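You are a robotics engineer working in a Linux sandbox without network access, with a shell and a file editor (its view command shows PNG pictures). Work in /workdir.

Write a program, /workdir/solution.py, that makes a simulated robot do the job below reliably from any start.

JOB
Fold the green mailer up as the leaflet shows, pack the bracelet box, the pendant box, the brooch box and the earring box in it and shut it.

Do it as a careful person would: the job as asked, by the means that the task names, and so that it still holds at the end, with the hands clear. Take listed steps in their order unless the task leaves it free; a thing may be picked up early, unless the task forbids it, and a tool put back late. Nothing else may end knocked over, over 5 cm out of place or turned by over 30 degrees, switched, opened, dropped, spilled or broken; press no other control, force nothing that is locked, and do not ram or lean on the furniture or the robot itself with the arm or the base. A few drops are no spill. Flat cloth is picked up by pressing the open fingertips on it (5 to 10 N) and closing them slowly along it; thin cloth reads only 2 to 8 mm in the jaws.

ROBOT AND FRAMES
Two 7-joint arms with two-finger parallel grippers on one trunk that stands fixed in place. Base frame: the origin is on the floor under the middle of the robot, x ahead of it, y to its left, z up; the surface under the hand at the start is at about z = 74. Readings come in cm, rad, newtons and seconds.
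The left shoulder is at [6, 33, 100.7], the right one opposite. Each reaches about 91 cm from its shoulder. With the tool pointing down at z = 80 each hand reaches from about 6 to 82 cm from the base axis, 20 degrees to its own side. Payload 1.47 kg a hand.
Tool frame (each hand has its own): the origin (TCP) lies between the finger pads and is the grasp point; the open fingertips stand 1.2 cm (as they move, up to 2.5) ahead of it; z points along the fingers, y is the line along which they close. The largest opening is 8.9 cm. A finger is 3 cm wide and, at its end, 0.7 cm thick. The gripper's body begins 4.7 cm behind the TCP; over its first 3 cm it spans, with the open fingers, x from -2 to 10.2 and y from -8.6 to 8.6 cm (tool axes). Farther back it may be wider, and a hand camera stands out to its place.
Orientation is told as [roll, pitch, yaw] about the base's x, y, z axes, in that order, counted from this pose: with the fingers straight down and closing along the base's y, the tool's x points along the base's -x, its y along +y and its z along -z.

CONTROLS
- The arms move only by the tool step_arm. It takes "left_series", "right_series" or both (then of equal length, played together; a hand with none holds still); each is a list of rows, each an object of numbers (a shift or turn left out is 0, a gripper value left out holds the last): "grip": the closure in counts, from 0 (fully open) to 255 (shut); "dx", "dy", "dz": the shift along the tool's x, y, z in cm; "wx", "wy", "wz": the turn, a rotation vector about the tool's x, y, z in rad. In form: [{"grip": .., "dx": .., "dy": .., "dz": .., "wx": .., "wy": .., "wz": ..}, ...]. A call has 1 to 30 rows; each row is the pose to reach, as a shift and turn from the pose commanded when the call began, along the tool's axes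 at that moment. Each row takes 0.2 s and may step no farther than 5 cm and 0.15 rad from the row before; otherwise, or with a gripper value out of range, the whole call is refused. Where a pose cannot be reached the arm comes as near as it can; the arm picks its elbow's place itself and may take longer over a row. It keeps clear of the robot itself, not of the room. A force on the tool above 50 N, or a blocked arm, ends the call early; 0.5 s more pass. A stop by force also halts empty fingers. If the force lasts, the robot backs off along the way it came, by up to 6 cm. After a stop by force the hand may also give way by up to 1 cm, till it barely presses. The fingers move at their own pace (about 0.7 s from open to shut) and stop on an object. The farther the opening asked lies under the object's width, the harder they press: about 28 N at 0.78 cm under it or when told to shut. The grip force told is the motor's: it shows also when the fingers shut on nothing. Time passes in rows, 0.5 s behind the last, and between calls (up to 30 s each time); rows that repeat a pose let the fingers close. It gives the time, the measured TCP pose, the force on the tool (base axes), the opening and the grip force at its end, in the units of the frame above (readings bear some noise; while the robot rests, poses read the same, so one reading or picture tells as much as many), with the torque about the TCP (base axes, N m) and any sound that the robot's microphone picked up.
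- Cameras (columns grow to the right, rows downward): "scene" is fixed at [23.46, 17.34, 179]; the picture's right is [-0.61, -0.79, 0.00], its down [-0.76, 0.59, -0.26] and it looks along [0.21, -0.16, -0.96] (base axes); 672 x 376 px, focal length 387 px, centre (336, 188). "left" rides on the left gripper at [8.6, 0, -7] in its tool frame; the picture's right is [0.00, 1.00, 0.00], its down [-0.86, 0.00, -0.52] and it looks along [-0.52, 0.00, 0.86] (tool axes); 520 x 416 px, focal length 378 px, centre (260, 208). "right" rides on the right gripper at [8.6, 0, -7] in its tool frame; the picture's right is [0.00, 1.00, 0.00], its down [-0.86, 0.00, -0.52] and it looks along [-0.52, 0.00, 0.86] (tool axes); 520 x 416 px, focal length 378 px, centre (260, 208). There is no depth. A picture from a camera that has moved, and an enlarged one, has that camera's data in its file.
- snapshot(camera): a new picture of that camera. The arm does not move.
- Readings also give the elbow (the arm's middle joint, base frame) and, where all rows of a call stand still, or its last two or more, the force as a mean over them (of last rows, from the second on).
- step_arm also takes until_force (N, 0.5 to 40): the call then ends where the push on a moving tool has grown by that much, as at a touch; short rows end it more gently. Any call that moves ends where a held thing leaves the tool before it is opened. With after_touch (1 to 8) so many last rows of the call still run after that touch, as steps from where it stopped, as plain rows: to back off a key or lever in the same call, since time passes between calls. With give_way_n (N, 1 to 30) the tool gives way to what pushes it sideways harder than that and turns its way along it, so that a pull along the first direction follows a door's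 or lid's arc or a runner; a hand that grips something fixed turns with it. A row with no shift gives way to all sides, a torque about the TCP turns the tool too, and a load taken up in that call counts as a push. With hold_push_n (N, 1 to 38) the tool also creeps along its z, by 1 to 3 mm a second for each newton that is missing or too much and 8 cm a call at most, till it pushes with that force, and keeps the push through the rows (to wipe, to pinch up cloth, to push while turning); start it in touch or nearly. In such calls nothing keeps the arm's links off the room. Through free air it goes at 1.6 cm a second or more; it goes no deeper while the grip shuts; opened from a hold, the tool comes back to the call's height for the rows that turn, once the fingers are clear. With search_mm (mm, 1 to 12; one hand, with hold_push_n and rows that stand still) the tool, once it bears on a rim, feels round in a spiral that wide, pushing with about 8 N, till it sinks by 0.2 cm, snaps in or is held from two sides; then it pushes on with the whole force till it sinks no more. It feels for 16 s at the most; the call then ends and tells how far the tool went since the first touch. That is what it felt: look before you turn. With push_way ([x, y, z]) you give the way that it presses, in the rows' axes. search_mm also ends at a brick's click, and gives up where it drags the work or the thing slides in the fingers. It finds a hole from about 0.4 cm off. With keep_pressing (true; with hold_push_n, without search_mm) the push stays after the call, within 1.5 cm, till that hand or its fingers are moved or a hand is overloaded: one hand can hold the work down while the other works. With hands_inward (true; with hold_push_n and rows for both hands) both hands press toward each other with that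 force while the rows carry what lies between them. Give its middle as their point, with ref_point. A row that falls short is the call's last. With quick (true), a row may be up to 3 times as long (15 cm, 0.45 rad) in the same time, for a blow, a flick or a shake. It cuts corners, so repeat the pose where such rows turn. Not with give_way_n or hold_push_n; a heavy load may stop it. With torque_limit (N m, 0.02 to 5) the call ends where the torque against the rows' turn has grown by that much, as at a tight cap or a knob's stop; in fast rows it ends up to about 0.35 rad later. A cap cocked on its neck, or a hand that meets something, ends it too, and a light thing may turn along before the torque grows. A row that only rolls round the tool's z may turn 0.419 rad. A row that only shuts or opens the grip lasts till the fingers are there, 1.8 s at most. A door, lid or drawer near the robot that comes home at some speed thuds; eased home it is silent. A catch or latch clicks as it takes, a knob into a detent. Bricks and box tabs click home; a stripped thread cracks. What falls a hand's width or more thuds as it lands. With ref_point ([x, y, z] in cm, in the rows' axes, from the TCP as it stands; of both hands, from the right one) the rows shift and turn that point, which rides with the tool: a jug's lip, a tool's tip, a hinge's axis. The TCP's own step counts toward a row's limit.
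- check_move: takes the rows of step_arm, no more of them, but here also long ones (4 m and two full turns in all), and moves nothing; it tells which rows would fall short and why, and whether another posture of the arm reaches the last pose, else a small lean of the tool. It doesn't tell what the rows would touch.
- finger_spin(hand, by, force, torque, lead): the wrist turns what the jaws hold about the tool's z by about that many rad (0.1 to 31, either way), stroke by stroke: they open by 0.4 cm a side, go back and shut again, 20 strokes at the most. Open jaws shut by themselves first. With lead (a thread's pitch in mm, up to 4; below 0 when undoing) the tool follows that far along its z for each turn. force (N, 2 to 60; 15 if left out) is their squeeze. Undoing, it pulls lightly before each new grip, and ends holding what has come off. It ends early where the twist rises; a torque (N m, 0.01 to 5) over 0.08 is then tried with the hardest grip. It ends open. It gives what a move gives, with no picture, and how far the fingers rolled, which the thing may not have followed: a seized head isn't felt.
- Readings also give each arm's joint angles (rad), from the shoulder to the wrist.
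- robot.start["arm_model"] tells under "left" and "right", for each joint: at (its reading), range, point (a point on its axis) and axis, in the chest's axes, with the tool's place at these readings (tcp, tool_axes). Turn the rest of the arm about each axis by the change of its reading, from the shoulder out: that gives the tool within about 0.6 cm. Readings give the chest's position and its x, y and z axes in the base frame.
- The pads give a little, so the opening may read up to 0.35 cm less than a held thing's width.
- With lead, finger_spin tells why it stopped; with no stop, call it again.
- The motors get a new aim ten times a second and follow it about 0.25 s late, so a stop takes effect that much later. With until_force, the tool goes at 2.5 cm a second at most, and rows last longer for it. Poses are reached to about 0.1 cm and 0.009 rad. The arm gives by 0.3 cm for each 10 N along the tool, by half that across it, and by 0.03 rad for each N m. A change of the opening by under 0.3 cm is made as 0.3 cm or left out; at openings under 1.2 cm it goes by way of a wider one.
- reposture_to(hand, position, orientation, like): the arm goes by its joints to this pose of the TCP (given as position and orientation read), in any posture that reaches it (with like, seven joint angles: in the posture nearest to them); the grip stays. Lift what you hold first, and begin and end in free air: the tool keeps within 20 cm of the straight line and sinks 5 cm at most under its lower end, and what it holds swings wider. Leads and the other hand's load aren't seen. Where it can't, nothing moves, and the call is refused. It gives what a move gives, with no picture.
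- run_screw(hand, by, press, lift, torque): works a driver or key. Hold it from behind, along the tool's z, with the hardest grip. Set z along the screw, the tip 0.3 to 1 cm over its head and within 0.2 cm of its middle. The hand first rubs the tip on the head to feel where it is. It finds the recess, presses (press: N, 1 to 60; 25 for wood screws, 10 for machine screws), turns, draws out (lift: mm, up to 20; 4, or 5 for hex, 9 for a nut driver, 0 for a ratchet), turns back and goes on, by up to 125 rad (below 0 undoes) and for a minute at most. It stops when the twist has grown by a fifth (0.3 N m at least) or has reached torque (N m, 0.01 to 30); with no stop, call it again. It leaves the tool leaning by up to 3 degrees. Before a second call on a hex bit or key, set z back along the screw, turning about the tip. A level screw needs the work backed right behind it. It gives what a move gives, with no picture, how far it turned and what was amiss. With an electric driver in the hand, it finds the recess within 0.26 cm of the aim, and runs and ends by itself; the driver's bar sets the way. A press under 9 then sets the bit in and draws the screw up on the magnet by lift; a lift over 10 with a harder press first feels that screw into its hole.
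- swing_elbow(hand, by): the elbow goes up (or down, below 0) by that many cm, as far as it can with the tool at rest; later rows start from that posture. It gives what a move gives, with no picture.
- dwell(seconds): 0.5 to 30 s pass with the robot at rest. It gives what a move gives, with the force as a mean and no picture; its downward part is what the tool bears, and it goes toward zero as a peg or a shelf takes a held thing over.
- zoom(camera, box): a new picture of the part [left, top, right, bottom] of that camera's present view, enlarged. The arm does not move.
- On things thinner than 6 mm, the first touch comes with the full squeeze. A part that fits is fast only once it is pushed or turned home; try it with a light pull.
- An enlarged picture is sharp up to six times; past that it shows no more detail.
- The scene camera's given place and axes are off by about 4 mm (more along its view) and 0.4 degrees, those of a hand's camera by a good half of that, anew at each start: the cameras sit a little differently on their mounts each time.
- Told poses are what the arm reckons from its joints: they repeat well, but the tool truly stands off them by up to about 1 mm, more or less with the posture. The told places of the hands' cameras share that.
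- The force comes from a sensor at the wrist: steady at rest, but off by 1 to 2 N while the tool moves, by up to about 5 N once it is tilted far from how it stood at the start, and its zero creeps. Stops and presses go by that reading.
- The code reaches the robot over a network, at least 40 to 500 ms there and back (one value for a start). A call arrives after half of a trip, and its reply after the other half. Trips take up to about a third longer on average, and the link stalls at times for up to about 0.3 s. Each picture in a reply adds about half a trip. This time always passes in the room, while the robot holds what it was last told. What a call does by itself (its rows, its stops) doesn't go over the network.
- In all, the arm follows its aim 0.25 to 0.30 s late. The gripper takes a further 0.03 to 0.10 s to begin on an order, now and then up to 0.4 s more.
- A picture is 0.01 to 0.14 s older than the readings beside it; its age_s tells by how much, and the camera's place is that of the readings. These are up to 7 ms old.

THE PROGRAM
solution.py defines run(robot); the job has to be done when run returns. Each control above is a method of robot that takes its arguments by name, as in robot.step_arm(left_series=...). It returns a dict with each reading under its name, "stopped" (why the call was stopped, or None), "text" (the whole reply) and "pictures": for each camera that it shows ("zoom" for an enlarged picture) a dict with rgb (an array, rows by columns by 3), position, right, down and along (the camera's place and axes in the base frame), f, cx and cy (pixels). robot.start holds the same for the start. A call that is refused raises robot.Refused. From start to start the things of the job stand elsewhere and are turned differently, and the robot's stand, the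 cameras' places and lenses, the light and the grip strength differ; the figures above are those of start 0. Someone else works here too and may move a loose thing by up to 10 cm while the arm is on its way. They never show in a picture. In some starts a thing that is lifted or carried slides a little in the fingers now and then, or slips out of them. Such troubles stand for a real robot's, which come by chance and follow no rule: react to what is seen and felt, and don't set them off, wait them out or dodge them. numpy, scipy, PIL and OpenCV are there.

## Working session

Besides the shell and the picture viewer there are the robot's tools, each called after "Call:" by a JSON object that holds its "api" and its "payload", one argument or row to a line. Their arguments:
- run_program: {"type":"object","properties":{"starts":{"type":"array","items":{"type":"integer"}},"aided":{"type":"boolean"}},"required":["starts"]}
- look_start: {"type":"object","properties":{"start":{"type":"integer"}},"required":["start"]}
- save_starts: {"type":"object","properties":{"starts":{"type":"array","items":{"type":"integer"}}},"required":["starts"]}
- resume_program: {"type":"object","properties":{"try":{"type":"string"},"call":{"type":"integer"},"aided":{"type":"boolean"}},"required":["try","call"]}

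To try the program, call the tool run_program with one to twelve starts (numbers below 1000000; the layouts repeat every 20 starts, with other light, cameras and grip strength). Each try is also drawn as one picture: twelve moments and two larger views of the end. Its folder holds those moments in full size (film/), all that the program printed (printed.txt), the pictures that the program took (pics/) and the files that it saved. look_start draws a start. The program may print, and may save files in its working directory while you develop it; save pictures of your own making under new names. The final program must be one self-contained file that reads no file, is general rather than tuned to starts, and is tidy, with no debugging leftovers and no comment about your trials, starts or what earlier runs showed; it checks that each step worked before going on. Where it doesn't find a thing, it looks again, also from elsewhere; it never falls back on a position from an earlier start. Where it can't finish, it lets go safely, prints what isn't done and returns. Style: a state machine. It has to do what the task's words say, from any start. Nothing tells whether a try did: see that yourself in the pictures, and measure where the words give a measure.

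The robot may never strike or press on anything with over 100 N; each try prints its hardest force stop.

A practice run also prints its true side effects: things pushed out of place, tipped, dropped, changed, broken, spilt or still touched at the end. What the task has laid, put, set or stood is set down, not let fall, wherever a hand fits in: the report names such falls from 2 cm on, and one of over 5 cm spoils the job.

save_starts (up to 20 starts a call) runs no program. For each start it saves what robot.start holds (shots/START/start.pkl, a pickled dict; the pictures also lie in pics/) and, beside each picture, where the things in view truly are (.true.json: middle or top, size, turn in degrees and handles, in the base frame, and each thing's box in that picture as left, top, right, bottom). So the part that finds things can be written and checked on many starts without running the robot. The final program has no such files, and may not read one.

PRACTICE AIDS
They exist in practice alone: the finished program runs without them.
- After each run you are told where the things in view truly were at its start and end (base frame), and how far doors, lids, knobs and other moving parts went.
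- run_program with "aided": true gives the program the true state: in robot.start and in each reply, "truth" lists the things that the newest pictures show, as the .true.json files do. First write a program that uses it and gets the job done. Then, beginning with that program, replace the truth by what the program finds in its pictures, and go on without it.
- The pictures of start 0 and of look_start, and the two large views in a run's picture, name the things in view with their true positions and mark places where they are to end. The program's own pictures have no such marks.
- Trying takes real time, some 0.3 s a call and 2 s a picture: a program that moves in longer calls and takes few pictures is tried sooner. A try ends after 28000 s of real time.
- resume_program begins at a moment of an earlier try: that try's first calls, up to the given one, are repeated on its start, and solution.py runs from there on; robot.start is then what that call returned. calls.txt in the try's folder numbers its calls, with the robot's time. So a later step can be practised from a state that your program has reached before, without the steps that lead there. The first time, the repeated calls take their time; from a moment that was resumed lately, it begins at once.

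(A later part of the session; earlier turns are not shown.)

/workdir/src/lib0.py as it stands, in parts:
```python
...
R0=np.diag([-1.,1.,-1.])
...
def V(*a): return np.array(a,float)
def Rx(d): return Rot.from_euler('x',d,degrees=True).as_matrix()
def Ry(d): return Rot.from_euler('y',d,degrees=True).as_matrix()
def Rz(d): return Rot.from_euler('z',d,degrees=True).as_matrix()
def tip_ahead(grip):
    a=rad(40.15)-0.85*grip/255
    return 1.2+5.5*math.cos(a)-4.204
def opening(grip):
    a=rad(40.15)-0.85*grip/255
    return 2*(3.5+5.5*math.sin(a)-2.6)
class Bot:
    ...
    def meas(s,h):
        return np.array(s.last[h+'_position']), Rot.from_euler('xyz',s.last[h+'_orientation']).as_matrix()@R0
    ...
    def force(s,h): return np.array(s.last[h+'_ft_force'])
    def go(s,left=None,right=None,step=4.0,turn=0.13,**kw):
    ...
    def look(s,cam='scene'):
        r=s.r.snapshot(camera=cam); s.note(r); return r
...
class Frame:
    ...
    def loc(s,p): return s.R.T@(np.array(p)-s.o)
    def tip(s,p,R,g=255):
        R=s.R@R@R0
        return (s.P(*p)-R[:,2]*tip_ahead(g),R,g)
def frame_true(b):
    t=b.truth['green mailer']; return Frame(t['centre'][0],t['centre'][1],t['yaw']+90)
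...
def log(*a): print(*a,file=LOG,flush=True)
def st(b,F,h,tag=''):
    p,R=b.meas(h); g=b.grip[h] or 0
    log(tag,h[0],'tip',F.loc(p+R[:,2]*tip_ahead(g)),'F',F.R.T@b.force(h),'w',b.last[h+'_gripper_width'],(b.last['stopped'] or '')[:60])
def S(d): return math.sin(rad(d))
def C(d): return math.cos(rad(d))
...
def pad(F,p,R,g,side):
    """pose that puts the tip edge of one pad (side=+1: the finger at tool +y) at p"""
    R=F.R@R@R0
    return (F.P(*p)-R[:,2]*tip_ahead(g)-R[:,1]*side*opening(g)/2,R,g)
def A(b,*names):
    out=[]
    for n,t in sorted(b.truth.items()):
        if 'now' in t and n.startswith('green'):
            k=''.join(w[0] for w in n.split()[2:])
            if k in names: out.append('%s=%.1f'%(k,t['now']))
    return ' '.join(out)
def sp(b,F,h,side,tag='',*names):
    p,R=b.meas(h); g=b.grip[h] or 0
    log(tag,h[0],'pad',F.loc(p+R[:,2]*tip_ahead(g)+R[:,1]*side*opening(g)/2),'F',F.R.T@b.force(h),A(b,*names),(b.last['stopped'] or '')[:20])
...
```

Call:
{"api": "run_program", "payload": {
  "starts": [18],
  "aided": true
}}

```text
start 18: the program ran to its end; ended at 129 s after 40 calls; force stops 0; side effects: mailer is still touched; picture: runs/013_start18/film.png
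truly, at the start (base frame, cm): green mailer middle [40.9, 2.6, 74.1], turned -90.0 degrees; bracelet box middle [55.2, 19.9, 74.8], turned 167.0 degrees; green mailer inside top [41.3, 2.6, 74.3], turned -90.0 degrees; pendant box middle [33.6, -35.7, 74.8], turned -130.0 degrees; brooch box middle [65.1, -29.6, 74.8], turned 153.0 degrees; earring box middle [62.6, 28.1, 74.8], turned -103.0 degrees; green mailer left wall top middle [40.9, 18.7, 74.1], turned to 0.0 degrees (shut 90.0, open 0.0); green mailer left inner wall middle [41.0, 21.9, 74.1], turned to 0.0 degrees (shut 90.0, open 0.0); green mailer left outer wall middle [40.9, 15.4, 74.1], turned to -0.0 degrees (shut 90.0, open 0.0); green mailer left back ear middle [49.4, 14.6, 74.1], turned to 0.0 degrees (shut 90.0, open 0.0); green mailer left front ear middle [32.5, 14.6, 74.1], turned to -0.0 degrees (shut 90.0, open 0.0); green mailer right inner wall middle [40.8, -16.7, 74.1], turned to 0.0 degrees (shut 90.0, open 0.0); green mailer right wall top middle [40.8, -13.5, 74.1], turned to 0.0 degrees (shut 90.0, open 0.0); green mailer left lid wing middle [58.1, 13.4, 74.1], turned to 0.0 degrees (shut 90.0, open 0.0); green mailer right outer wall middle [40.9, -10.2, 74.1], turned to -0.0 degrees (shut 90.0, open 0.0); green mailer back wall middle [49.5, 2.6, 74.1], turned to -0.0 degrees (shut 90.0, open 0.0)
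truly, at the end (base frame, cm): green mailer middle [41.4, 2.6, 74.1], turned -89.0 degrees; bracelet box middle [55.2, 19.9, 74.8], turned 167.0 degrees; green mailer inside top [41.8, 2.6, 74.3], turned -89.0 degrees; pendant box middle [33.6, -35.7, 74.8], turned -130.0 degrees; brooch box middle [65.1, -29.6, 74.8], turned 153.0 degrees; earring box middle [62.6, 28.1, 74.8], turned -103.0 degrees; green mailer right front ear middle [33.2, -9.5, 74.2], turned to 0.0 degrees (shut 90.0, open 0.0); green mailer front wall middle [32.9, 2.5, 74.2], turned to 0.4 degrees (shut 90.0, open 0.0); green mailer left outer wall middle [41.2, 15.4, 74.2], turned to 0.0 degrees (shut 90.0, open 0.0); green mailer back wall middle [50.1, 2.8, 74.1], turned to 0.0 degrees (shut 90.0, open 0.0); green mailer right outer wall middle [41.7, -10.2, 74.2], turned to 0.0 degrees (shut 90.0, open 0.0); green mailer left back ear middle [49.7, 14.8, 74.2], turned to 0.0 degrees (shut 90.0, open 0.0); green mailer left wall top middle [41.2, 18.7, 74.2], turned to -0.0 degrees (shut 90.0, open 0.0); green mailer left front ear middle [32.8, 14.5, 74.2], turned to 0.0 degrees (shut 90.0, open 0.0); green mailer right wall top middle [41.7, -13.5, 74.2], turned to -0.0 degrees (shut 90.0, open 0.0); green mailer right inner wall middle [41.8, -16.7, 74.2], turned to -0.0 degrees (shut 90.0, open 0.0)
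truly, parts that move: green mailer left wall top turns from 90 (shut) to 0 (open) degrees: 0 at the start, 0 to 0 on the way, -0 at the end; green mailer left inner wall turns from 90 (shut) to 0 (open) degrees: 0 at the start, 0 to 0 on the way, -0 at the end; green mailer left outer wall turns from 90 (shut) to 0 (open) degrees: -0 at the start, -0 to -0 on the way, 0 at the end; green mailer left back ear turns from 90 (shut) to 0 (open) degrees: 0 at the start, 0 to 0 on the way, 0 at the end; green mailer left front ear turns from 90 (shut) to 0 (open) degrees: -0 at the start, -0 to -0 on the way, 0 at the end; green mailer right inner wall turns from 90 (shut) to 0 (open) degrees: 0 at the start, 0 to 0 on the way, -0 at the end; green mailer right wall top turns from 90 (shut) to 0 (open) degrees: 0 at the start, 0 to 0 on the way, -0 at the end; green mailer left lid wing turns from 90 (shut) to 0 (open) degrees: 0 at the start, 0 to 0 on the way, 0 at the end
```

```bash
cd /workdir; d=$(ls -d runs/* | tail -1); cat $d/log.txt | sed 's/  */ /g' | grep -v "chest\|torque\|grip_f\|ft_f"
```

```text
time_s: 9.4
left_position: [41.35, 7.3, 77.17]
left_orientation: [-0.005, -0.384, -1.569]
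left_gripper_width: 6.08
left_joint angles: [0.208, 0.23, 0.368, 2.48, 0.805, 0.34, 1.381]
left_elbow: [16.8, 28.81, 128.09]
right_position: [33.0, -3.83, 76.11]
right_orientation: [-0.063, 0.0, 1.567]
right_gripper_width: 8.87
right_joint angles: [0.663, 0.176, 0.157, 2.552, -0.201, 0.38, 2.576]
right_elbow: [13.6, -26.1, 128.58]
left joints allow a turn about the tool's z of: [5.934, -1.745]
right joints allow a turn about the tool's z of: [0.524, -6.283]
 l tip [0.57 3.96 0.79] F [-8.1 2.4 30. ] w 6.4 
4 r pad [-10.69 -6.5 0.38] F [0. 0.3 0.3] fw=0.4 
7 r pad [-10.65 -6.44 0.66] F [-0.1 0. 0.2] fw=0.4 
10 r pad [-10.63 -6.51 0.9 ] F [-0.2 -0.1 0.2] fw=0.4 
15 r pad [-10.5 -6.46 1.43] F [0.1 0. 0.1] fw=0.4 
20 r pad [-10.34 -6.5 1.97] F [0. 0. 0.1] fw=0.4 
25 r pad [-10.15 -6.52 2.43] F [0.1 0. 0. ] fw=0.4 
30 r pad [-9.89 -6.5 2.92] F [-0.2 -0.1 0.1] fw=0.4 
35 r pad [-9.71 -6.5 3.31] F [-0.2 0. 0. ] fw=0.4 
-8.8 r pad [-8.84 -6.45 2.9 ] F [-0.2 -0.3 0.2] fw=0.4 
-8.5 r pad [-8.54 -6.41 2.85] F [-0.2 0.1 0.1] fw=0.4 
-11.3 r pad [-11.36 -6.52 0.96] F [ 0. -0.1 0.3] fw=0.4 
-8.5 r pad [-8.51 -6.46 2.5 ] F [-0.3 -0.1 0.1] fw=0.4 
-7.5 r pad [-7.5 -6.47 2.55] F [-0.4 -0.1 0. ] fw=0.4 
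-11 r pad [-11.02 -6.44 1.49] F [0. 0. 0.] fw=0.4 
-6.5 r pad [-6.52 -6.44 3.02] F [-0.2 -0.1 0.2] fw=0.4 
-11 r pad [-11. -6.54 2. ] F [0. 0.2 0. ] fw=0.4 
-5.5 r pad [-5.52 -6.48 3.05] F [-0.3 -0.2 0.3] fw=0.4 
-11 r pad [-11.07 -6.47 1.97] F [-0.1 -0.1 0.3] fw=0.4 
-4.5 r pad [-4.51 -6.47 3.03] F [-0.2 0.2 0.1] fw=0.4 
-10 r pad [-10.06 -6.52 2.47] F [-0.1 -0.3 0.2] fw=0.4 
-3.5 r pad [-3.51 -6.47 2.98] F [-0.2 -0.1 0.1] fw=0.4 
-9.5 r pad [-9.51 -6.49 2.51] F [ 0. -0.2 0.2] fw=0.4 
-2.5 r pad [-2.48 -6.52 2.99] F [ 0.1 -0.2 0.2] fw=0.4 
-9 r pad [-9.05 -6.49 2.51] F [-0.2 0. 0.2] fw=0.4 
fw=0.4
fw=0.4
fw=0.4
{'name': 'green mailer', 'centre': [41.4, 2.6, 74.1], 'size': [19.6, 11.3, 0.3], 'yaw': -89.0, 'tilt': 0, 'foot_top_z': [74.0, 74.3]}
```

```bash
cd /workdir; cat > src/e2.py <<'EOF'
def padpos(b,F,h,side):
    p,R=b.meas(h); g=b.grip[h] or 0
    return F.loc(p+R[:,2]*tip_ahead(g)+R[:,1]*side*opening(g)/2)
def run(robot):
    b=Bot(robot); F=frame_true(b); N=('fw',)
    T=Ry(-3.5)@Rz(90); g=0; H=Rx(-22)@Rz(-90); gh=80; Y=-6.5
    b.go(left=[F.tip((0,20,24),Rz(90),gh),F.tip((0,20,24),Rz(180),gh),F.tip((0.5,4,8),H,gh),F.tip((0.5,4,1.3),H,gh)],right=[F.tip((-6,-16,22),Rz(-90),g),F.tip((-6,-16,22),Rz(-180),g),pad(F,(-12.3,Y,8),T,g,1),pad(F,(-12.3,Y,.6),T,g,1)])
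    b.go(left=[F.tip((0.5,4,.8),H,gh)],right=[pad(F,(-11.8,Y,.12),T,g,1)],step=0.2)
    r=b.go(left=[b.cmd['left']]*8,hold_push_n=33,keep_pressing=True,push_way=list((F.R@H@R0).T@V(0,0,-1))); st(b,F,'left')
    for tilt,f,dz in ((3.5,7,.1),(3.5,7,.3),(3.5,11,.1),(2.2,7,.1),(8,7,.1),(8,11,.3),(14,7,.1)):
        T=Ry(-tilt)@Rz(90); z=-0.1+0.7*S(tilt); x=b.truth['green mailer']['centre'][0]-F.o[0]-11.5
        b.go(right=[pad(F,(x-1.5,Y,1),T,g,1),pad(F,(x-.5,Y,1),T,g,1),pad(F,(x-.4,Y,z),T,g,1)],step=.4)
        while b.force('right')[0]>-f and x<-9.5:
            b.go(right=[pad(F,(x,Y,z),T,g,1)]); x+=0.15
        log('--',tilt,f,dz,padpos(b,F,'right',1),b.force('right'),A(b,'fw'))
        out=[]
        for h in np.arange(dz,1.21,dz):
            b.go(right=[pad(F,(x-.15+h*h/11,Y,z+h),T,g,1)],step=.2); f_=b.force('right'); q=padpos(b,F,'right',1)
            out.append('%.2f:%.2f(%.0f,%.1f)'%(q[2],5.85*S(b.truth['green mailer front wall']['now']),f_[0],f_[2]))
            if f_[0]>-1: break
        log(' '.join(out))
    log(b.truth['green mailer'])
EOF
cat src/lib0.py src/e2.py > solution.py
```

```text
(no output)
```

Call:
{"api": "run_program", "payload": {
  "starts": [18],
  "aided": true
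}}

```text
start 18: the program ran to its end; ended at 81 s after 66 calls; force stops 0; side effects: mailer is still touched; picture: runs/014_start18/film.png
truly, at the start (base frame, cm): green mailer middle [40.9, 2.6, 74.1], turned -90.0 degrees; bracelet box middle [55.2, 19.9, 74.8], turned 167.0 degrees; green mailer inside top [41.3, 2.6, 74.3], turned -90.0 degrees; pendant box middle [33.6, -35.7, 74.8], turned -130.0 degrees; brooch box middle [65.1, -29.6, 74.8], turned 153.0 degrees; earring box middle [62.6, 28.1, 74.8], turned -103.0 degrees; green mailer left wall top middle [40.9, 18.7, 74.1], turned to 0.0 degrees (shut 90.0, open 0.0); green mailer left inner wall middle [41.0, 21.9, 74.1], turned to 0.0 degrees (shut 90.0, open 0.0); green mailer left outer wall middle [40.9, 15.4, 74.1], turned to -0.0 degrees (shut 90.0, open 0.0); green mailer left back ear middle [49.4, 14.6, 74.1], turned to 0.0 degrees (shut 90.0, open 0.0); green mailer left front ear middle [32.5, 14.6, 74.1], turned to -0.0 degrees (shut 90.0, open 0.0); green mailer right inner wall middle [40.8, -16.7, 74.1], turned to 0.0 degrees (shut 90.0, open 0.0); green mailer right wall top middle [40.8, -13.5, 74.1], turned to 0.0 degrees (shut 90.0, open 0.0); green mailer left lid wing middle [58.1, 13.4, 74.1], turned to 0.0 degrees (shut 90.0, open 0.0); green mailer right outer wall middle [40.9, -10.2, 74.1], turned to -0.0 degrees (shut 90.0, open 0.0); green mailer back wall middle [49.5, 2.6, 74.1], turned to -0.0 degrees (shut 90.0, open 0.0)
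truly, at the end (base frame, cm): green mailer middle [42.5, 3.1, 74.1], turned -85.0 degrees; bracelet box middle [55.1, 20.8, 74.8], turned 177.0 degrees; green mailer inside top [42.9, 3.2, 74.3], turned -85.0 degrees; pendant box middle [33.6, -35.7, 74.8], turned -130.0 degrees; brooch box middle [65.1, -29.6, 74.8], turned 153.0 degrees; earring box middle [62.6, 28.1, 74.8], turned -103.0 degrees; green mailer right front ear middle [35.2, -9.6, 74.2], turned to 0.0 degrees (shut 90.0, open 0.0); green mailer front wall middle [34.0, 2.3, 74.2], turned to 0.3 degrees (shut 90.0, open 0.0); green mailer left outer wall middle [41.3, 15.9, 74.2], turned to 0.0 degrees (shut 90.0, open 0.0); green mailer back wall middle [51.1, 3.9, 74.2], turned to 0.0 degrees (shut 90.0, open 0.0); green mailer right outer wall middle [43.7, -9.6, 74.2], turned to 0.0 degrees (shut 90.0, open 0.0); green mailer left front ear middle [33.0, 14.3, 74.2], turned to 0.1 degrees (shut 90.0, open 0.0); green mailer left back ear middle [49.8, 15.9, 74.2], turned to 0.0 degrees (shut 90.0, open 0.0); green mailer left wall top middle [41.0, 19.2, 74.2], turned to -0.0 degrees (shut 90.0, open 0.0); green mailer right wall top middle [44.0, -12.9, 74.2], turned to -0.0 degrees (shut 90.0, open 0.0); green mailer left inner wall middle [40.7, 22.4, 74.2], turned to -0.0 degrees (shut 90.0, open 0.0)
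truly, parts that move: green mailer left wall top turns from 90 (shut) to 0 (open) degrees: 0 at the start, 0 to 0 on the way, -0 at the end; green mailer left inner wall turns from 90 (shut) to 0 (open) degrees: 0 at the start, 0 to 0 on the way, -0 at the end; green mailer left outer wall turns from 90 (shut) to 0 (open) degrees: -0 at the start, -0 to 0.1 on the way, 0 at the end; green mailer left back ear turns from 90 (shut) to 0 (open) degrees: 0 at the start, 0 to 0 on the way, 0 at the end; green mailer left front ear turns from 90 (shut) to 0 (open) degrees: -0 at the start, -0 to 0.1 on the way, 0.1 at the end; green mailer right inner wall turns from 90 (shut) to 0 (open) degrees: 0 at the start, 0 to 0 on the way, -0 at the end; green mailer right wall top turns from 90 (shut) to 0 (open) degrees: 0 at the start, 0 to 0 on the way, -0 at the end; green mailer left lid wing turns from 90 (shut) to 0 (open) degrees: 0 at the start, 0 to 0 on the way, 0 at the end
```

```bash
cd /workdir; d=$(ls -d runs/* | tail -1); cat $d/log.txt | sed 's/  */ /g' | grep -v "chest\|torque\|grip_f\|ft_f"
```

```text
 l tip [0.63 3.9 0.8 ] F [-7.4 1.2 33.5] w 6.44 
-- 3.5 7 0.1 [-11.18 -6.54 0.04] [-7. -0.2 4.2] fw=-0.0
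0.03:-0.00(-7,4.4) 0.04:0.00(-5,1.9) 0.08:0.03(-5,-0.1) 0.21:0.17(-5,-0.4) 0.25:0.20(-5,-0.5) 0.39:0.36(-5,-1.0) 0.42:0.38(-5,-1.4) 0.56:0.51(-5,-1.1) 0.68:0.62(-5,-1.3) 0.76:0.71(-5,-1.5) 0.85:0.78(-5,-2.0) 0.93:0.82(-4,-1.4)
-- 3.5 7 0.3 [-10.93 -6.54 0.02] [-7.7 -0.1 3.4] fw=0.0
0.12:0.06(-5,-0.3) 0.40:0.33(-5,-0.7) 0.72:0.64(-5,-1.0) 1.18:0.00(-0,0.1)
-- 3.5 11 0.1 [-10.06 -6.67 0.04] [-9.8 -2.8 4.9] fw=-0.0
0.06:0.00(-1,0.4) 0.17:0.03(-0,0.1)
-- 2.2 7 0.1 [-9.59 -6.5 0.02] [-1.5 0. 2.8] fw=0.3
0.03:0.03(0,0.9)
-- 8 7 0.1 [-9.54 -6.52 0.08] [-0.8 -0.4 1. ] fw=0.3
0.09:0.03(-0,0.6)
-- 8 11 0.3 [-9.66 -6.48 0.05] [-1.5 -0.5 2.8] fw=0.3
0.28:0.03(-0,0.2)
-- 14 7 0.1 [-9.59 -6.48 0.13] [-0.1 -0.3 0.3] fw=0.3
0.13:0.03(-0,0.2)
{'name': 'green mailer', 'centre': [42.5, 3.1, 74.1], 'size': [19.6, 11.3, 0.3], 'yaw': -85.0, 'tilt': 0, 'foot_top_z': [74.0, 74.3]}
```

```bash
cd /workdir; cat >> src/lib0.py <<'EOF'
def padpos(b,F,h,side):
    p,R=b.meas(h); g=b.grip[h] or 0
    return F.loc(p+R[:,2]*tip_ahead(g)+R[:,1]*side*opening(g)/2)
def way(b,h,v): return [float(x) for x in b.cmd[h][1].T@v]
EOF
cat > src/e2.py <<'EOF'
def run(robot):
    b=Bot(robot); F=frame_true(b); N=('fw',)
    T=Ry(-3.5)@Rz(90); g=0; H=Ry(27)@Rz(179); gh=0; Y=-3
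    b.go(left=[F.tip((7,12,20),Rz(90),0),F.tip((1.5,Y+2,8),H,0),F.tip((1.5,Y+2,1.3),H,0)],right=[F.tip((-6,-16,22),Rz(-90),g),F.tip((-9,-16,22),Rz(-180),g),pad(F,(-15,-16,18),T,g,1)])
    b.go(left=[F.tip((1.5,Y+2,.9),H,gh)],step=.2)
    r=b.go(left=[b.cmd['left']]*8,hold_push_n=35,keep_pressing=True,push_way=way(b,'left',V(0,0,-1))); st(b,F,'left')
    b.go(right=[pad(F,(-15,Y,4),T,g,1),pad(F,(-12.3,Y,.6),T,g,1)])
    b.go(right=[pad(F,(-11.8,Y,-.05),T,g,1)],step=0.2); sp(b,F,'right',1,'down',*N)
    b.go(right=[b.cmd['right']]*10,hold_push_n=11,push_way=way(b,'right',V(1,0,0))); sp(b,F,'right',1,'push',*N)
    for k in range(7):
        q=padpos(b,F,'right',1); a=math.degrees(math.asin(max(0,q[2])/5.85))
        b.go(right=[pad(F,(q[0]+5.85*(C(a)-C(a+j)),Y,5.85*S(a+j)),T,g,1) for j in (1,2,3,4,5)],hold_push_n=11,push_way=way(b,'right',V(C(a+2),0,-S(a+2)))); sp(b,F,'right',1,k,*N)
    st(b,F,'left')
    T=Ry(-30)@Rz(90)
    for xx,zz in ((-12,3),(-12,.7),(-10,1.2),(-8.5,2.5),(-11.3,1.),(-7.5,2.8),(-11,1.5),(-6.5,3),(-11,2),(-5.5,3),(-11,2)):
        b.go(right=[pad(F,(xx,Y,zz),T,g,1)],step=.5); sp(b,F,'right',1,xx,*N)
    b.go(right=[pad(F,(-14,Y,9),T,g,1),F.tip((-14,Y,9),T),F.tip((-14,Y,2.5),T)])
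    for xx,zz in ((-5.3,3.8),(-10,3),(-4.3,3.5),(-9,3),(-3.3,3.),(-9,3)):
        b.go(right=[F.tip((xx,Y,zz),T)],step=.5); sp(b,F,'right',0,xx,*N)
    for k in range(3):
        robot.dwell(seconds=20); b.look('right'); log(A(b,'fw'))
    log(b.truth['green mailer'])
EOF
cat src/lib0.py src/e2.py > solution.py
```

```text
(no output)
```

Call:
{"api": "run_program", "payload": {
  "starts": [18],
  "aided": true
}}

```text
start 18: the program ran to its end; ended at 139 s after 38 calls; force stops 0; side effects: mailer is still touched; picture: runs/015_start18/film.png
truly, at the start (base frame, cm): green mailer middle [40.9, 2.6, 74.1], turned -90.0 degrees; bracelet box middle [55.2, 19.9, 74.8], turned 167.0 degrees; green mailer inside top [41.3, 2.6, 74.3], turned -90.0 degrees; pendant box middle [33.6, -35.7, 74.8], turned -130.0 degrees; brooch box middle [65.1, -29.6, 74.8], turned 153.0 degrees; earring box middle [62.6, 28.1, 74.8], turned -103.0 degrees; green mailer left wall top middle [40.9, 18.7, 74.1], turned to 0.0 degrees (shut 90.0, open 0.0); green mailer left inner wall middle [41.0, 21.9, 74.1], turned to 0.0 degrees (shut 90.0, open 0.0); green mailer left outer wall middle [40.9, 15.4, 74.1], turned to -0.0 degrees (shut 90.0, open 0.0); green mailer left back ear middle [49.4, 14.6, 74.1], turned to 0.0 degrees (shut 90.0, open 0.0); green mailer left front ear middle [32.5, 14.6, 74.1], turned to -0.0 degrees (shut 90.0, open 0.0); green mailer right inner wall middle [40.8, -16.7, 74.1], turned to 0.0 degrees (shut 90.0, open 0.0); green mailer right wall top middle [40.8, -13.5, 74.1], turned to 0.0 degrees (shut 90.0, open 0.0); green mailer left lid wing middle [58.1, 13.4, 74.1], turned to 0.0 degrees (shut 90.0, open 0.0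); green mailer right outer wall middle [40.9, -10.2, 74.1], turned to -0.0 degrees (shut 90.0, open 0.0); green mailer back wall middle [49.5, 2.6, 74.1], turned to -0.0 degrees (shut 90.0, open 0.0)
truly, at the end (base frame, cm): green mailer middle [42.1, 2.0, 74.1], turned -90.0 degrees; bracelet box middle [55.2, 19.9, 74.8], turned 167.0 degrees; green mailer inside top [42.5, 2.0, 74.3], turned -90.0 degrees; pendant box middle [33.6, -35.7, 74.8], turned -130.0 degrees; brooch box middle [65.1, -29.6, 74.8], turned 153.0 degrees; earring box middle [62.6, 28.1, 74.8], turned -103.0 degrees; green mailer front wall middle [33.5, 2.0, 74.4], turned to 4.0 degrees (shut 90.0, open 0.0); green mailer back wall middle [50.7, 2.0, 74.2], turned to 0.0 degrees (shut 90.0, open 0.0); green mailer right front ear middle [33.7, -10.0, 74.3], turned to 0.0 degrees (shut 90.0, open 0.0); green mailer right outer wall middle [42.1, -10.8, 74.2], turned to 0.0 degrees (shut 90.0, open 0.0); green mailer right back ear middle [50.6, -9.9, 74.2], turned to 0.1 degrees (shut 90.0, open 0.0); green mailer left outer wall middle [42.0, 14.8, 74.2], turned to 0.3 degrees (shut 90.0, open 0.0); green mailer left back ear middle [50.5, 14.0, 74.2], turned to 0.1 degrees (shut 90.0, open 0.0); green mailer right wall top middle [42.2, -14.1, 74.2], turned to -0.0 degrees (shut 90.0, open 0.0); green mailer left front ear middle [33.6, 13.9, 74.3], turned to 0.1 degrees (shut 90.0, open 0.0); green mailer lid middle [59.1, 2.1, 74.2], turned to -0.0 degrees (shut 90.0, open 0.0)
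truly, parts that move: green mailer left wall top turns from 90 (shut) to 0 (open) degrees: 0 at the start, 0 to 0 on the way, 0 at the end; green mailer left inner wall turns from 90 (shut) to 0 (open) degrees: 0 at the start, 0 to 0 on the way, 0 at the end; green mailer left outer wall turns from 90 (shut) to 0 (open) degrees: -0 at the start, -0 to 0.3 on the way, 0.3 at the end; green mailer left back ear turns from 90 (shut) to 0 (open) degrees: 0 at the start, 0 to 0.1 on the way, 0.1 at the end; green mailer left front ear turns from 90 (shut) to 0 (open) degrees: -0 at the start, -0 to 0.1 on the way, 0.1 at the end; green mailer right inner wall turns from 90 (shut) to 0 (open) degrees: 0 at the start, 0 to 0 on the way, 0 at the end; green mailer right wall top turns from 90 (shut) to 0 (open) degrees: 0 at the start, 0 to 0 on the way, -0 at the end; green mailer left lid wing turns from 90 (shut) to 0 (open) degrees: 0 at the start, 0 to 0 on the way, 0 at the end
```

```bash
cd /workdir; d=$(ls -d runs/* | tail -1); cat $d/log.txt | sed 's/  */ /g' | grep -v "chest\|torque\|grip_f\|ft_f"
```

```text
 l tip [ 1.57 -1.07 0.92] F [-11.8 8.4 35.2] w 8.91 
down r pad [-11.84 -2.95 0.02] F [-0.6 0. 2.2] fw=0.0 
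push r pad [-10.95 -3.06 0.04] F [-10.3 -2.1 5.8] fw=-0.0 
0 r pad [-10.71 -3.15 0.22] F [-10.1 -0.9 -0.3] fw=1.8 
1 r pad [-10.51 -3.07 0.63] F [-9.3 -2.1 -0.6] fw=5.5 
2 r pad [-10.44 -3.06 1.01] F [-11.8 -3. -0.7] fw=9.3 
3 r pad [-10.3 -3.05 1.53] F [-11.1 -3.9 -1.6] fw=14.2 
4 r pad [-10.14 -3.04 2.03] F [-11.6 -3.5 -0.6] fw=19.2 
5 r pad [-9.71 -2.9 2.26] F [-6.9 1.3 -8.4] fw=3.9 
6 r pad [-9.29 -3.01 2.19] F [-12.7 1. -10.4] fw=3.9 
 l tip [ 2.46 -1.19 0.81] F [ 3.8 3.1 34.6] w 9.04 
-12 r pad [-9.35 -2.68 3.44] F [ 0. 0.3 -0.1] fw=3.9 stopped in row 5 (le
-12 r pad [-11.97 -3. 0.71] F [-0.4 -0.4 0.4] fw=3.9 
-10 r pad [-9.94 -3.01 1.21] F [-0.5 -0.1 -0.1] fw=3.9 
-8.5 r pad [-8.51 -3. 2.54] F [-0.2 -0.4 0.1] fw=3.9 
-11.3 r pad [-11.31 -3.01 0.96] F [-0.2 -0.5 0.2] fw=3.9 
-7.5 r pad [-7.52 -2.97 2.82] F [-0.4 0. -0.1] fw=3.9 
-11 r pad [-11.07 -3. 1.49] F [-0.2 -0.2 0.1] fw=3.9 
-6.5 r pad [-6.48 -3.03 3.02] F [-0.3 -0.1 0.1] fw=3.9 
-11 r pad [-10.96 -3.04 2.04] F [-0.4 -0.4 0.2] fw=3.9 
-5.5 r pad [-5.5 -2.96 3.01] F [-0.2 -0.4 0.4] fw=3.9 
-11 r pad [-10.97 -3.07 1.98] F [-0.1 -0.4 0. ] fw=3.9 
-5.3 r pad [-5.22 -3.04 3.76] F [-0.4 -0.3 0.3] fw=3.9 
-10 r pad [-9.86 -2.98 2.99] F [-0.3 -0.2 0.2] fw=3.9 
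-4.3 r pad [-4.23 -2.96 3.48] F [-0.3 -0.3 0.1] fw=3.9 
-9 r pad [-8.85 -3.06 3.04] F [-0.3 -0.1 0.3] fw=3.9 
-3.3 r pad [-3.23 -2.99 2.99] F [ 0.3 -0.2 0.6] fw=3.9 
-9 r pad [-8.92 -3.04 2.95] F [-0.2 -0.2 0.3] fw=3.9 
fw=4.0
fw=4.0
fw=4.0
{'name': 'green mailer', 'centre': [42.1, 2.0, 74.1], 'size': [19.6, 11.3, 0.3], 'yaw': -90.0, 'tilt': 0, 'foot_top_z': [74.0, 74.3]}
```

```bash
cd /workdir
python3 - <<'EOF'
import json,numpy as np,collections
D=collections.defaultdict(list)
for i in range(20):
    T={}
    for c in ['scene','left','right']:
        for t in json.load(open(f'shots/{i}/pics/000_{c}.true.json'))['things']: T[t['name']]=t
    m=T['green mailer'];a=np.radians(m['yaw']+90);o=np.array(m['centre'][:2])
    # refine yaw from far parts
    if 'green mailer tuck flap' in T:
        d=np.array(T['green mailer tuck flap']['pivot'][:2])-o; a=np.arctan2(d[1],d[0])
    R=np.array([[np.cos(a),np.sin(a)],[-np.sin(a),np.cos(a)]])
    for n,t in T.items():
        if 'pivot' in t:
            for k in('pivot','centre','handles'):
                if k in t:
                    p=R@(np.array(t[k]).ravel()[:2]-o); 
                    if 'right' in n: p[1]*=-1
                    D[(n[13:].replace('left ','').replace('right ',''),k)].append(p)
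for k in sorted(D): print(k,len(D[k]),np.mean(D[k],0).round(2))
EOF
python3 - <<'EOF'
import json,numpy as np,cv2
S=30
X,Y=np.meshgrid(np.arange(30,-13,-1/S),np.arange(24,-24,-1/S),indexing='ij')
a=np.radians(-8);out=np.zeros(X.shape+(3,),np.uint8)
P=np.stack([31.3+X*np.cos(a)-Y*np.sin(a),-7.6+X*np.sin(a)+Y*np.cos(a),0*X+74.3],-1)
for n in (6,8,7,9):
    j=json.load(open(f'/workdir/runs/002_start4/pics/00{n}_zoom.json'));im=cv2.imread(f'/workdir/runs/002_start4/pics/00{n}_zoom.png')
    d=P-j['position'];z=d@j['along'];u=j['cx']+j['f']*(d@j['right'])/z-.5;v=j['cy']+j['f']*(d@j['down'])/z-.5
    w=cv2.remap(im,u.astype('f4'),v.astype('f4'),cv2.INTER_CUBIC);m=(u>1)&(v>1)&(u<670)&(v<374);out[m]=w[m]
cv2.imwrite('/workdir/v/rect.png',out)
g=out.astype(int);m=((g[...,1]-g[...,2])>-8).astype('u1')
cs,h=cv2.findContours(m,cv2.RETR_CCOMP,cv2.CHAIN_APPROX_NONE)
cs=sorted(cs,key=cv2.contourArea)[::-1]
for c in cs[:7]:
    q=cv2.approxPolyDP(c,2.5,True)[:,0]
    print([(round(float(30-v/S),2),round(float(24-u/S),2)) for u,v in q][:90]);print()
EOF
```

```text
('back ear', 'centre') 31 [ 8.46 11.98]
('back ear', 'handles') 31 [ 8.07 13.94]
('back ear', 'pivot') 31 [8.68 9.48]
('back wall', 'centre') 8 [ 8.62 -0.01]
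('back wall', 'pivot') 8 [5.66 0.  ]
('front ear', 'centre') 21 [-8.46 11.98]
('front ear', 'handles') 21 [-8.06 13.95]
('front ear', 'pivot') 21 [-8.67  9.49]
('front wall', 'centre') 3 [-8.58  0.07]
('front wall', 'pivot') 3 [-5.64  0.01]
('inner wall', 'centre') 34 [ 0.   19.31]
('inner wall', 'handles') 34 [-1.000e-02  2.144e+01]
('inner wall', 'pivot') 34 [ 0.  16.4]
('lid', 'centre') 6 [17.06 -0.  ]
('lid', 'pivot') 6 [11.54 -0.  ]
('lid wing', 'centre') 24 [17.12 10.88]
('lid wing', 'handles') 24 [18.29 12.92]
('lid wing', 'pivot') 24 [16.88  8.72]
('outer wall', 'centre') 32 [-1.00e-02  1.28e+01]
('outer wall', 'pivot') 32 [-0.01  9.83]
('tuck flap', 'centre') 5 [25.15 -0.03]
('tuck flap', 'handles') 5 [26.93 -0.  ]
('tuck flap', 'pivot') 5 [22.51 -0.  ]
('wall top', 'centre') 33 [-0.   16.09]
('wall top', 'pivot') 33 [-0.   15.73]
[(5.2, 22.33), (4.53, 22.33), (4.2, 22.53), (2.7, 22.47), (2.43, 22.63), (2.07, 22.37), (-1.57, 22.4), (-1.73, 22.6), (-1.9, 22.5), (-3.37, 22.5), (-3.5, 22.63), (-3.83, 22.4), (-4.73, 22.37), (-5.13, 16.17), (-5.5, 16.07), (-5.57, 15.87), (-5.63, 12.1), (-5.73, 12.17), (-5.7, 14.57), (-6.07, 14.97), (-6.47, 15.03), (-9.53, 14.97), (-10.93, 12.5), (-11.1, 10.03), (-11.33, 9.77), (-11.37, 1.43), (-10.83, 1.23), (-10.43, 0.83), (-10.3, 0.2), (-10.43, -0.27), (-10.83, -0.67), (-11.3, -0.8), (-11.4, -0.97), (-11.43, -8.2), (-11.4, -9.2), (-11.2, -9.4), (-11.07, -11.87), (-9.67, -14.4), (-6.3, -14.43), (-5.73, -13.8), (-5.7, -15.5), (-5.3, -15.63), (-5.0, -21.77), (-4.07, -21.83), (-3.83, -22.07), (-3.57, -21.93), (-2.1, -21.97), (-2.0, -22.07), (-1.73, -21.83), (1.67, -21.83), (2.13, -22.1), (2.33, -21.97), (3.7, -21.97), (3.97, -22.1), (4.2, -21.87), (5.13, -21.83), (5.47, -15.73), (5.9, -15.53), (5.97, -13.7), (6.07, -13.67), (6.07, -14.1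), (6.57, -14.5), (9.83, -14.5), (11.3, -12.03), (11.47, -9.5), (11.77, -9.23), (11.87, -8.6), (12.0, -8.7), (12.1, -9.37), (12.4, -10.0), (13.07, -10.93), (14.1, -11.9), (16.63, -13.5), (20.2, -13.5), (22.1, -8.63), (22.63, -8.6), (22.83, -8.07), (25.57, -8.1), (26.6, -7.93), (27.47, -7.3), (27.93, -6.37), (28.03, -5.43), (28.07, 6.37), (27.87, 7.13), (27.47, 7.73), (26.73, 8.23), (25.97, 8.4), (22.97, 8.4), (22.73, 8.93), (22.2, 8.97)]

[(25.1, 24.0), (30.0, 10.6), (30.0, 24.0)]

[(-8.63, -23.97), (-12.97, -12.17), (-12.97, -23.97)]

[(-1.63, -8.83), (-1.8, -9.17), (-3.9, -9.17), (-4.03, -9.07), (-3.9, -8.67), (-1.87, -8.67)]

[(4.3, -9.0), (4.17, -9.17), (2.13, -9.2), (1.93, -9.1), (1.93, -8.77), (4.2, -8.73)]

[(-1.57, 9.57), (-1.57, 9.3), (-1.7, 9.2), (-3.8, 9.2), (-3.93, 9.3), (-3.93, 9.6), (-3.77, 9.7), (-2.03, 9.7)]

[(4.37, 9.6), (4.27, 9.2), (2.6, 9.17), (2.1, 9.2), (2.0, 9.33), (2.13, 9.67)]
```

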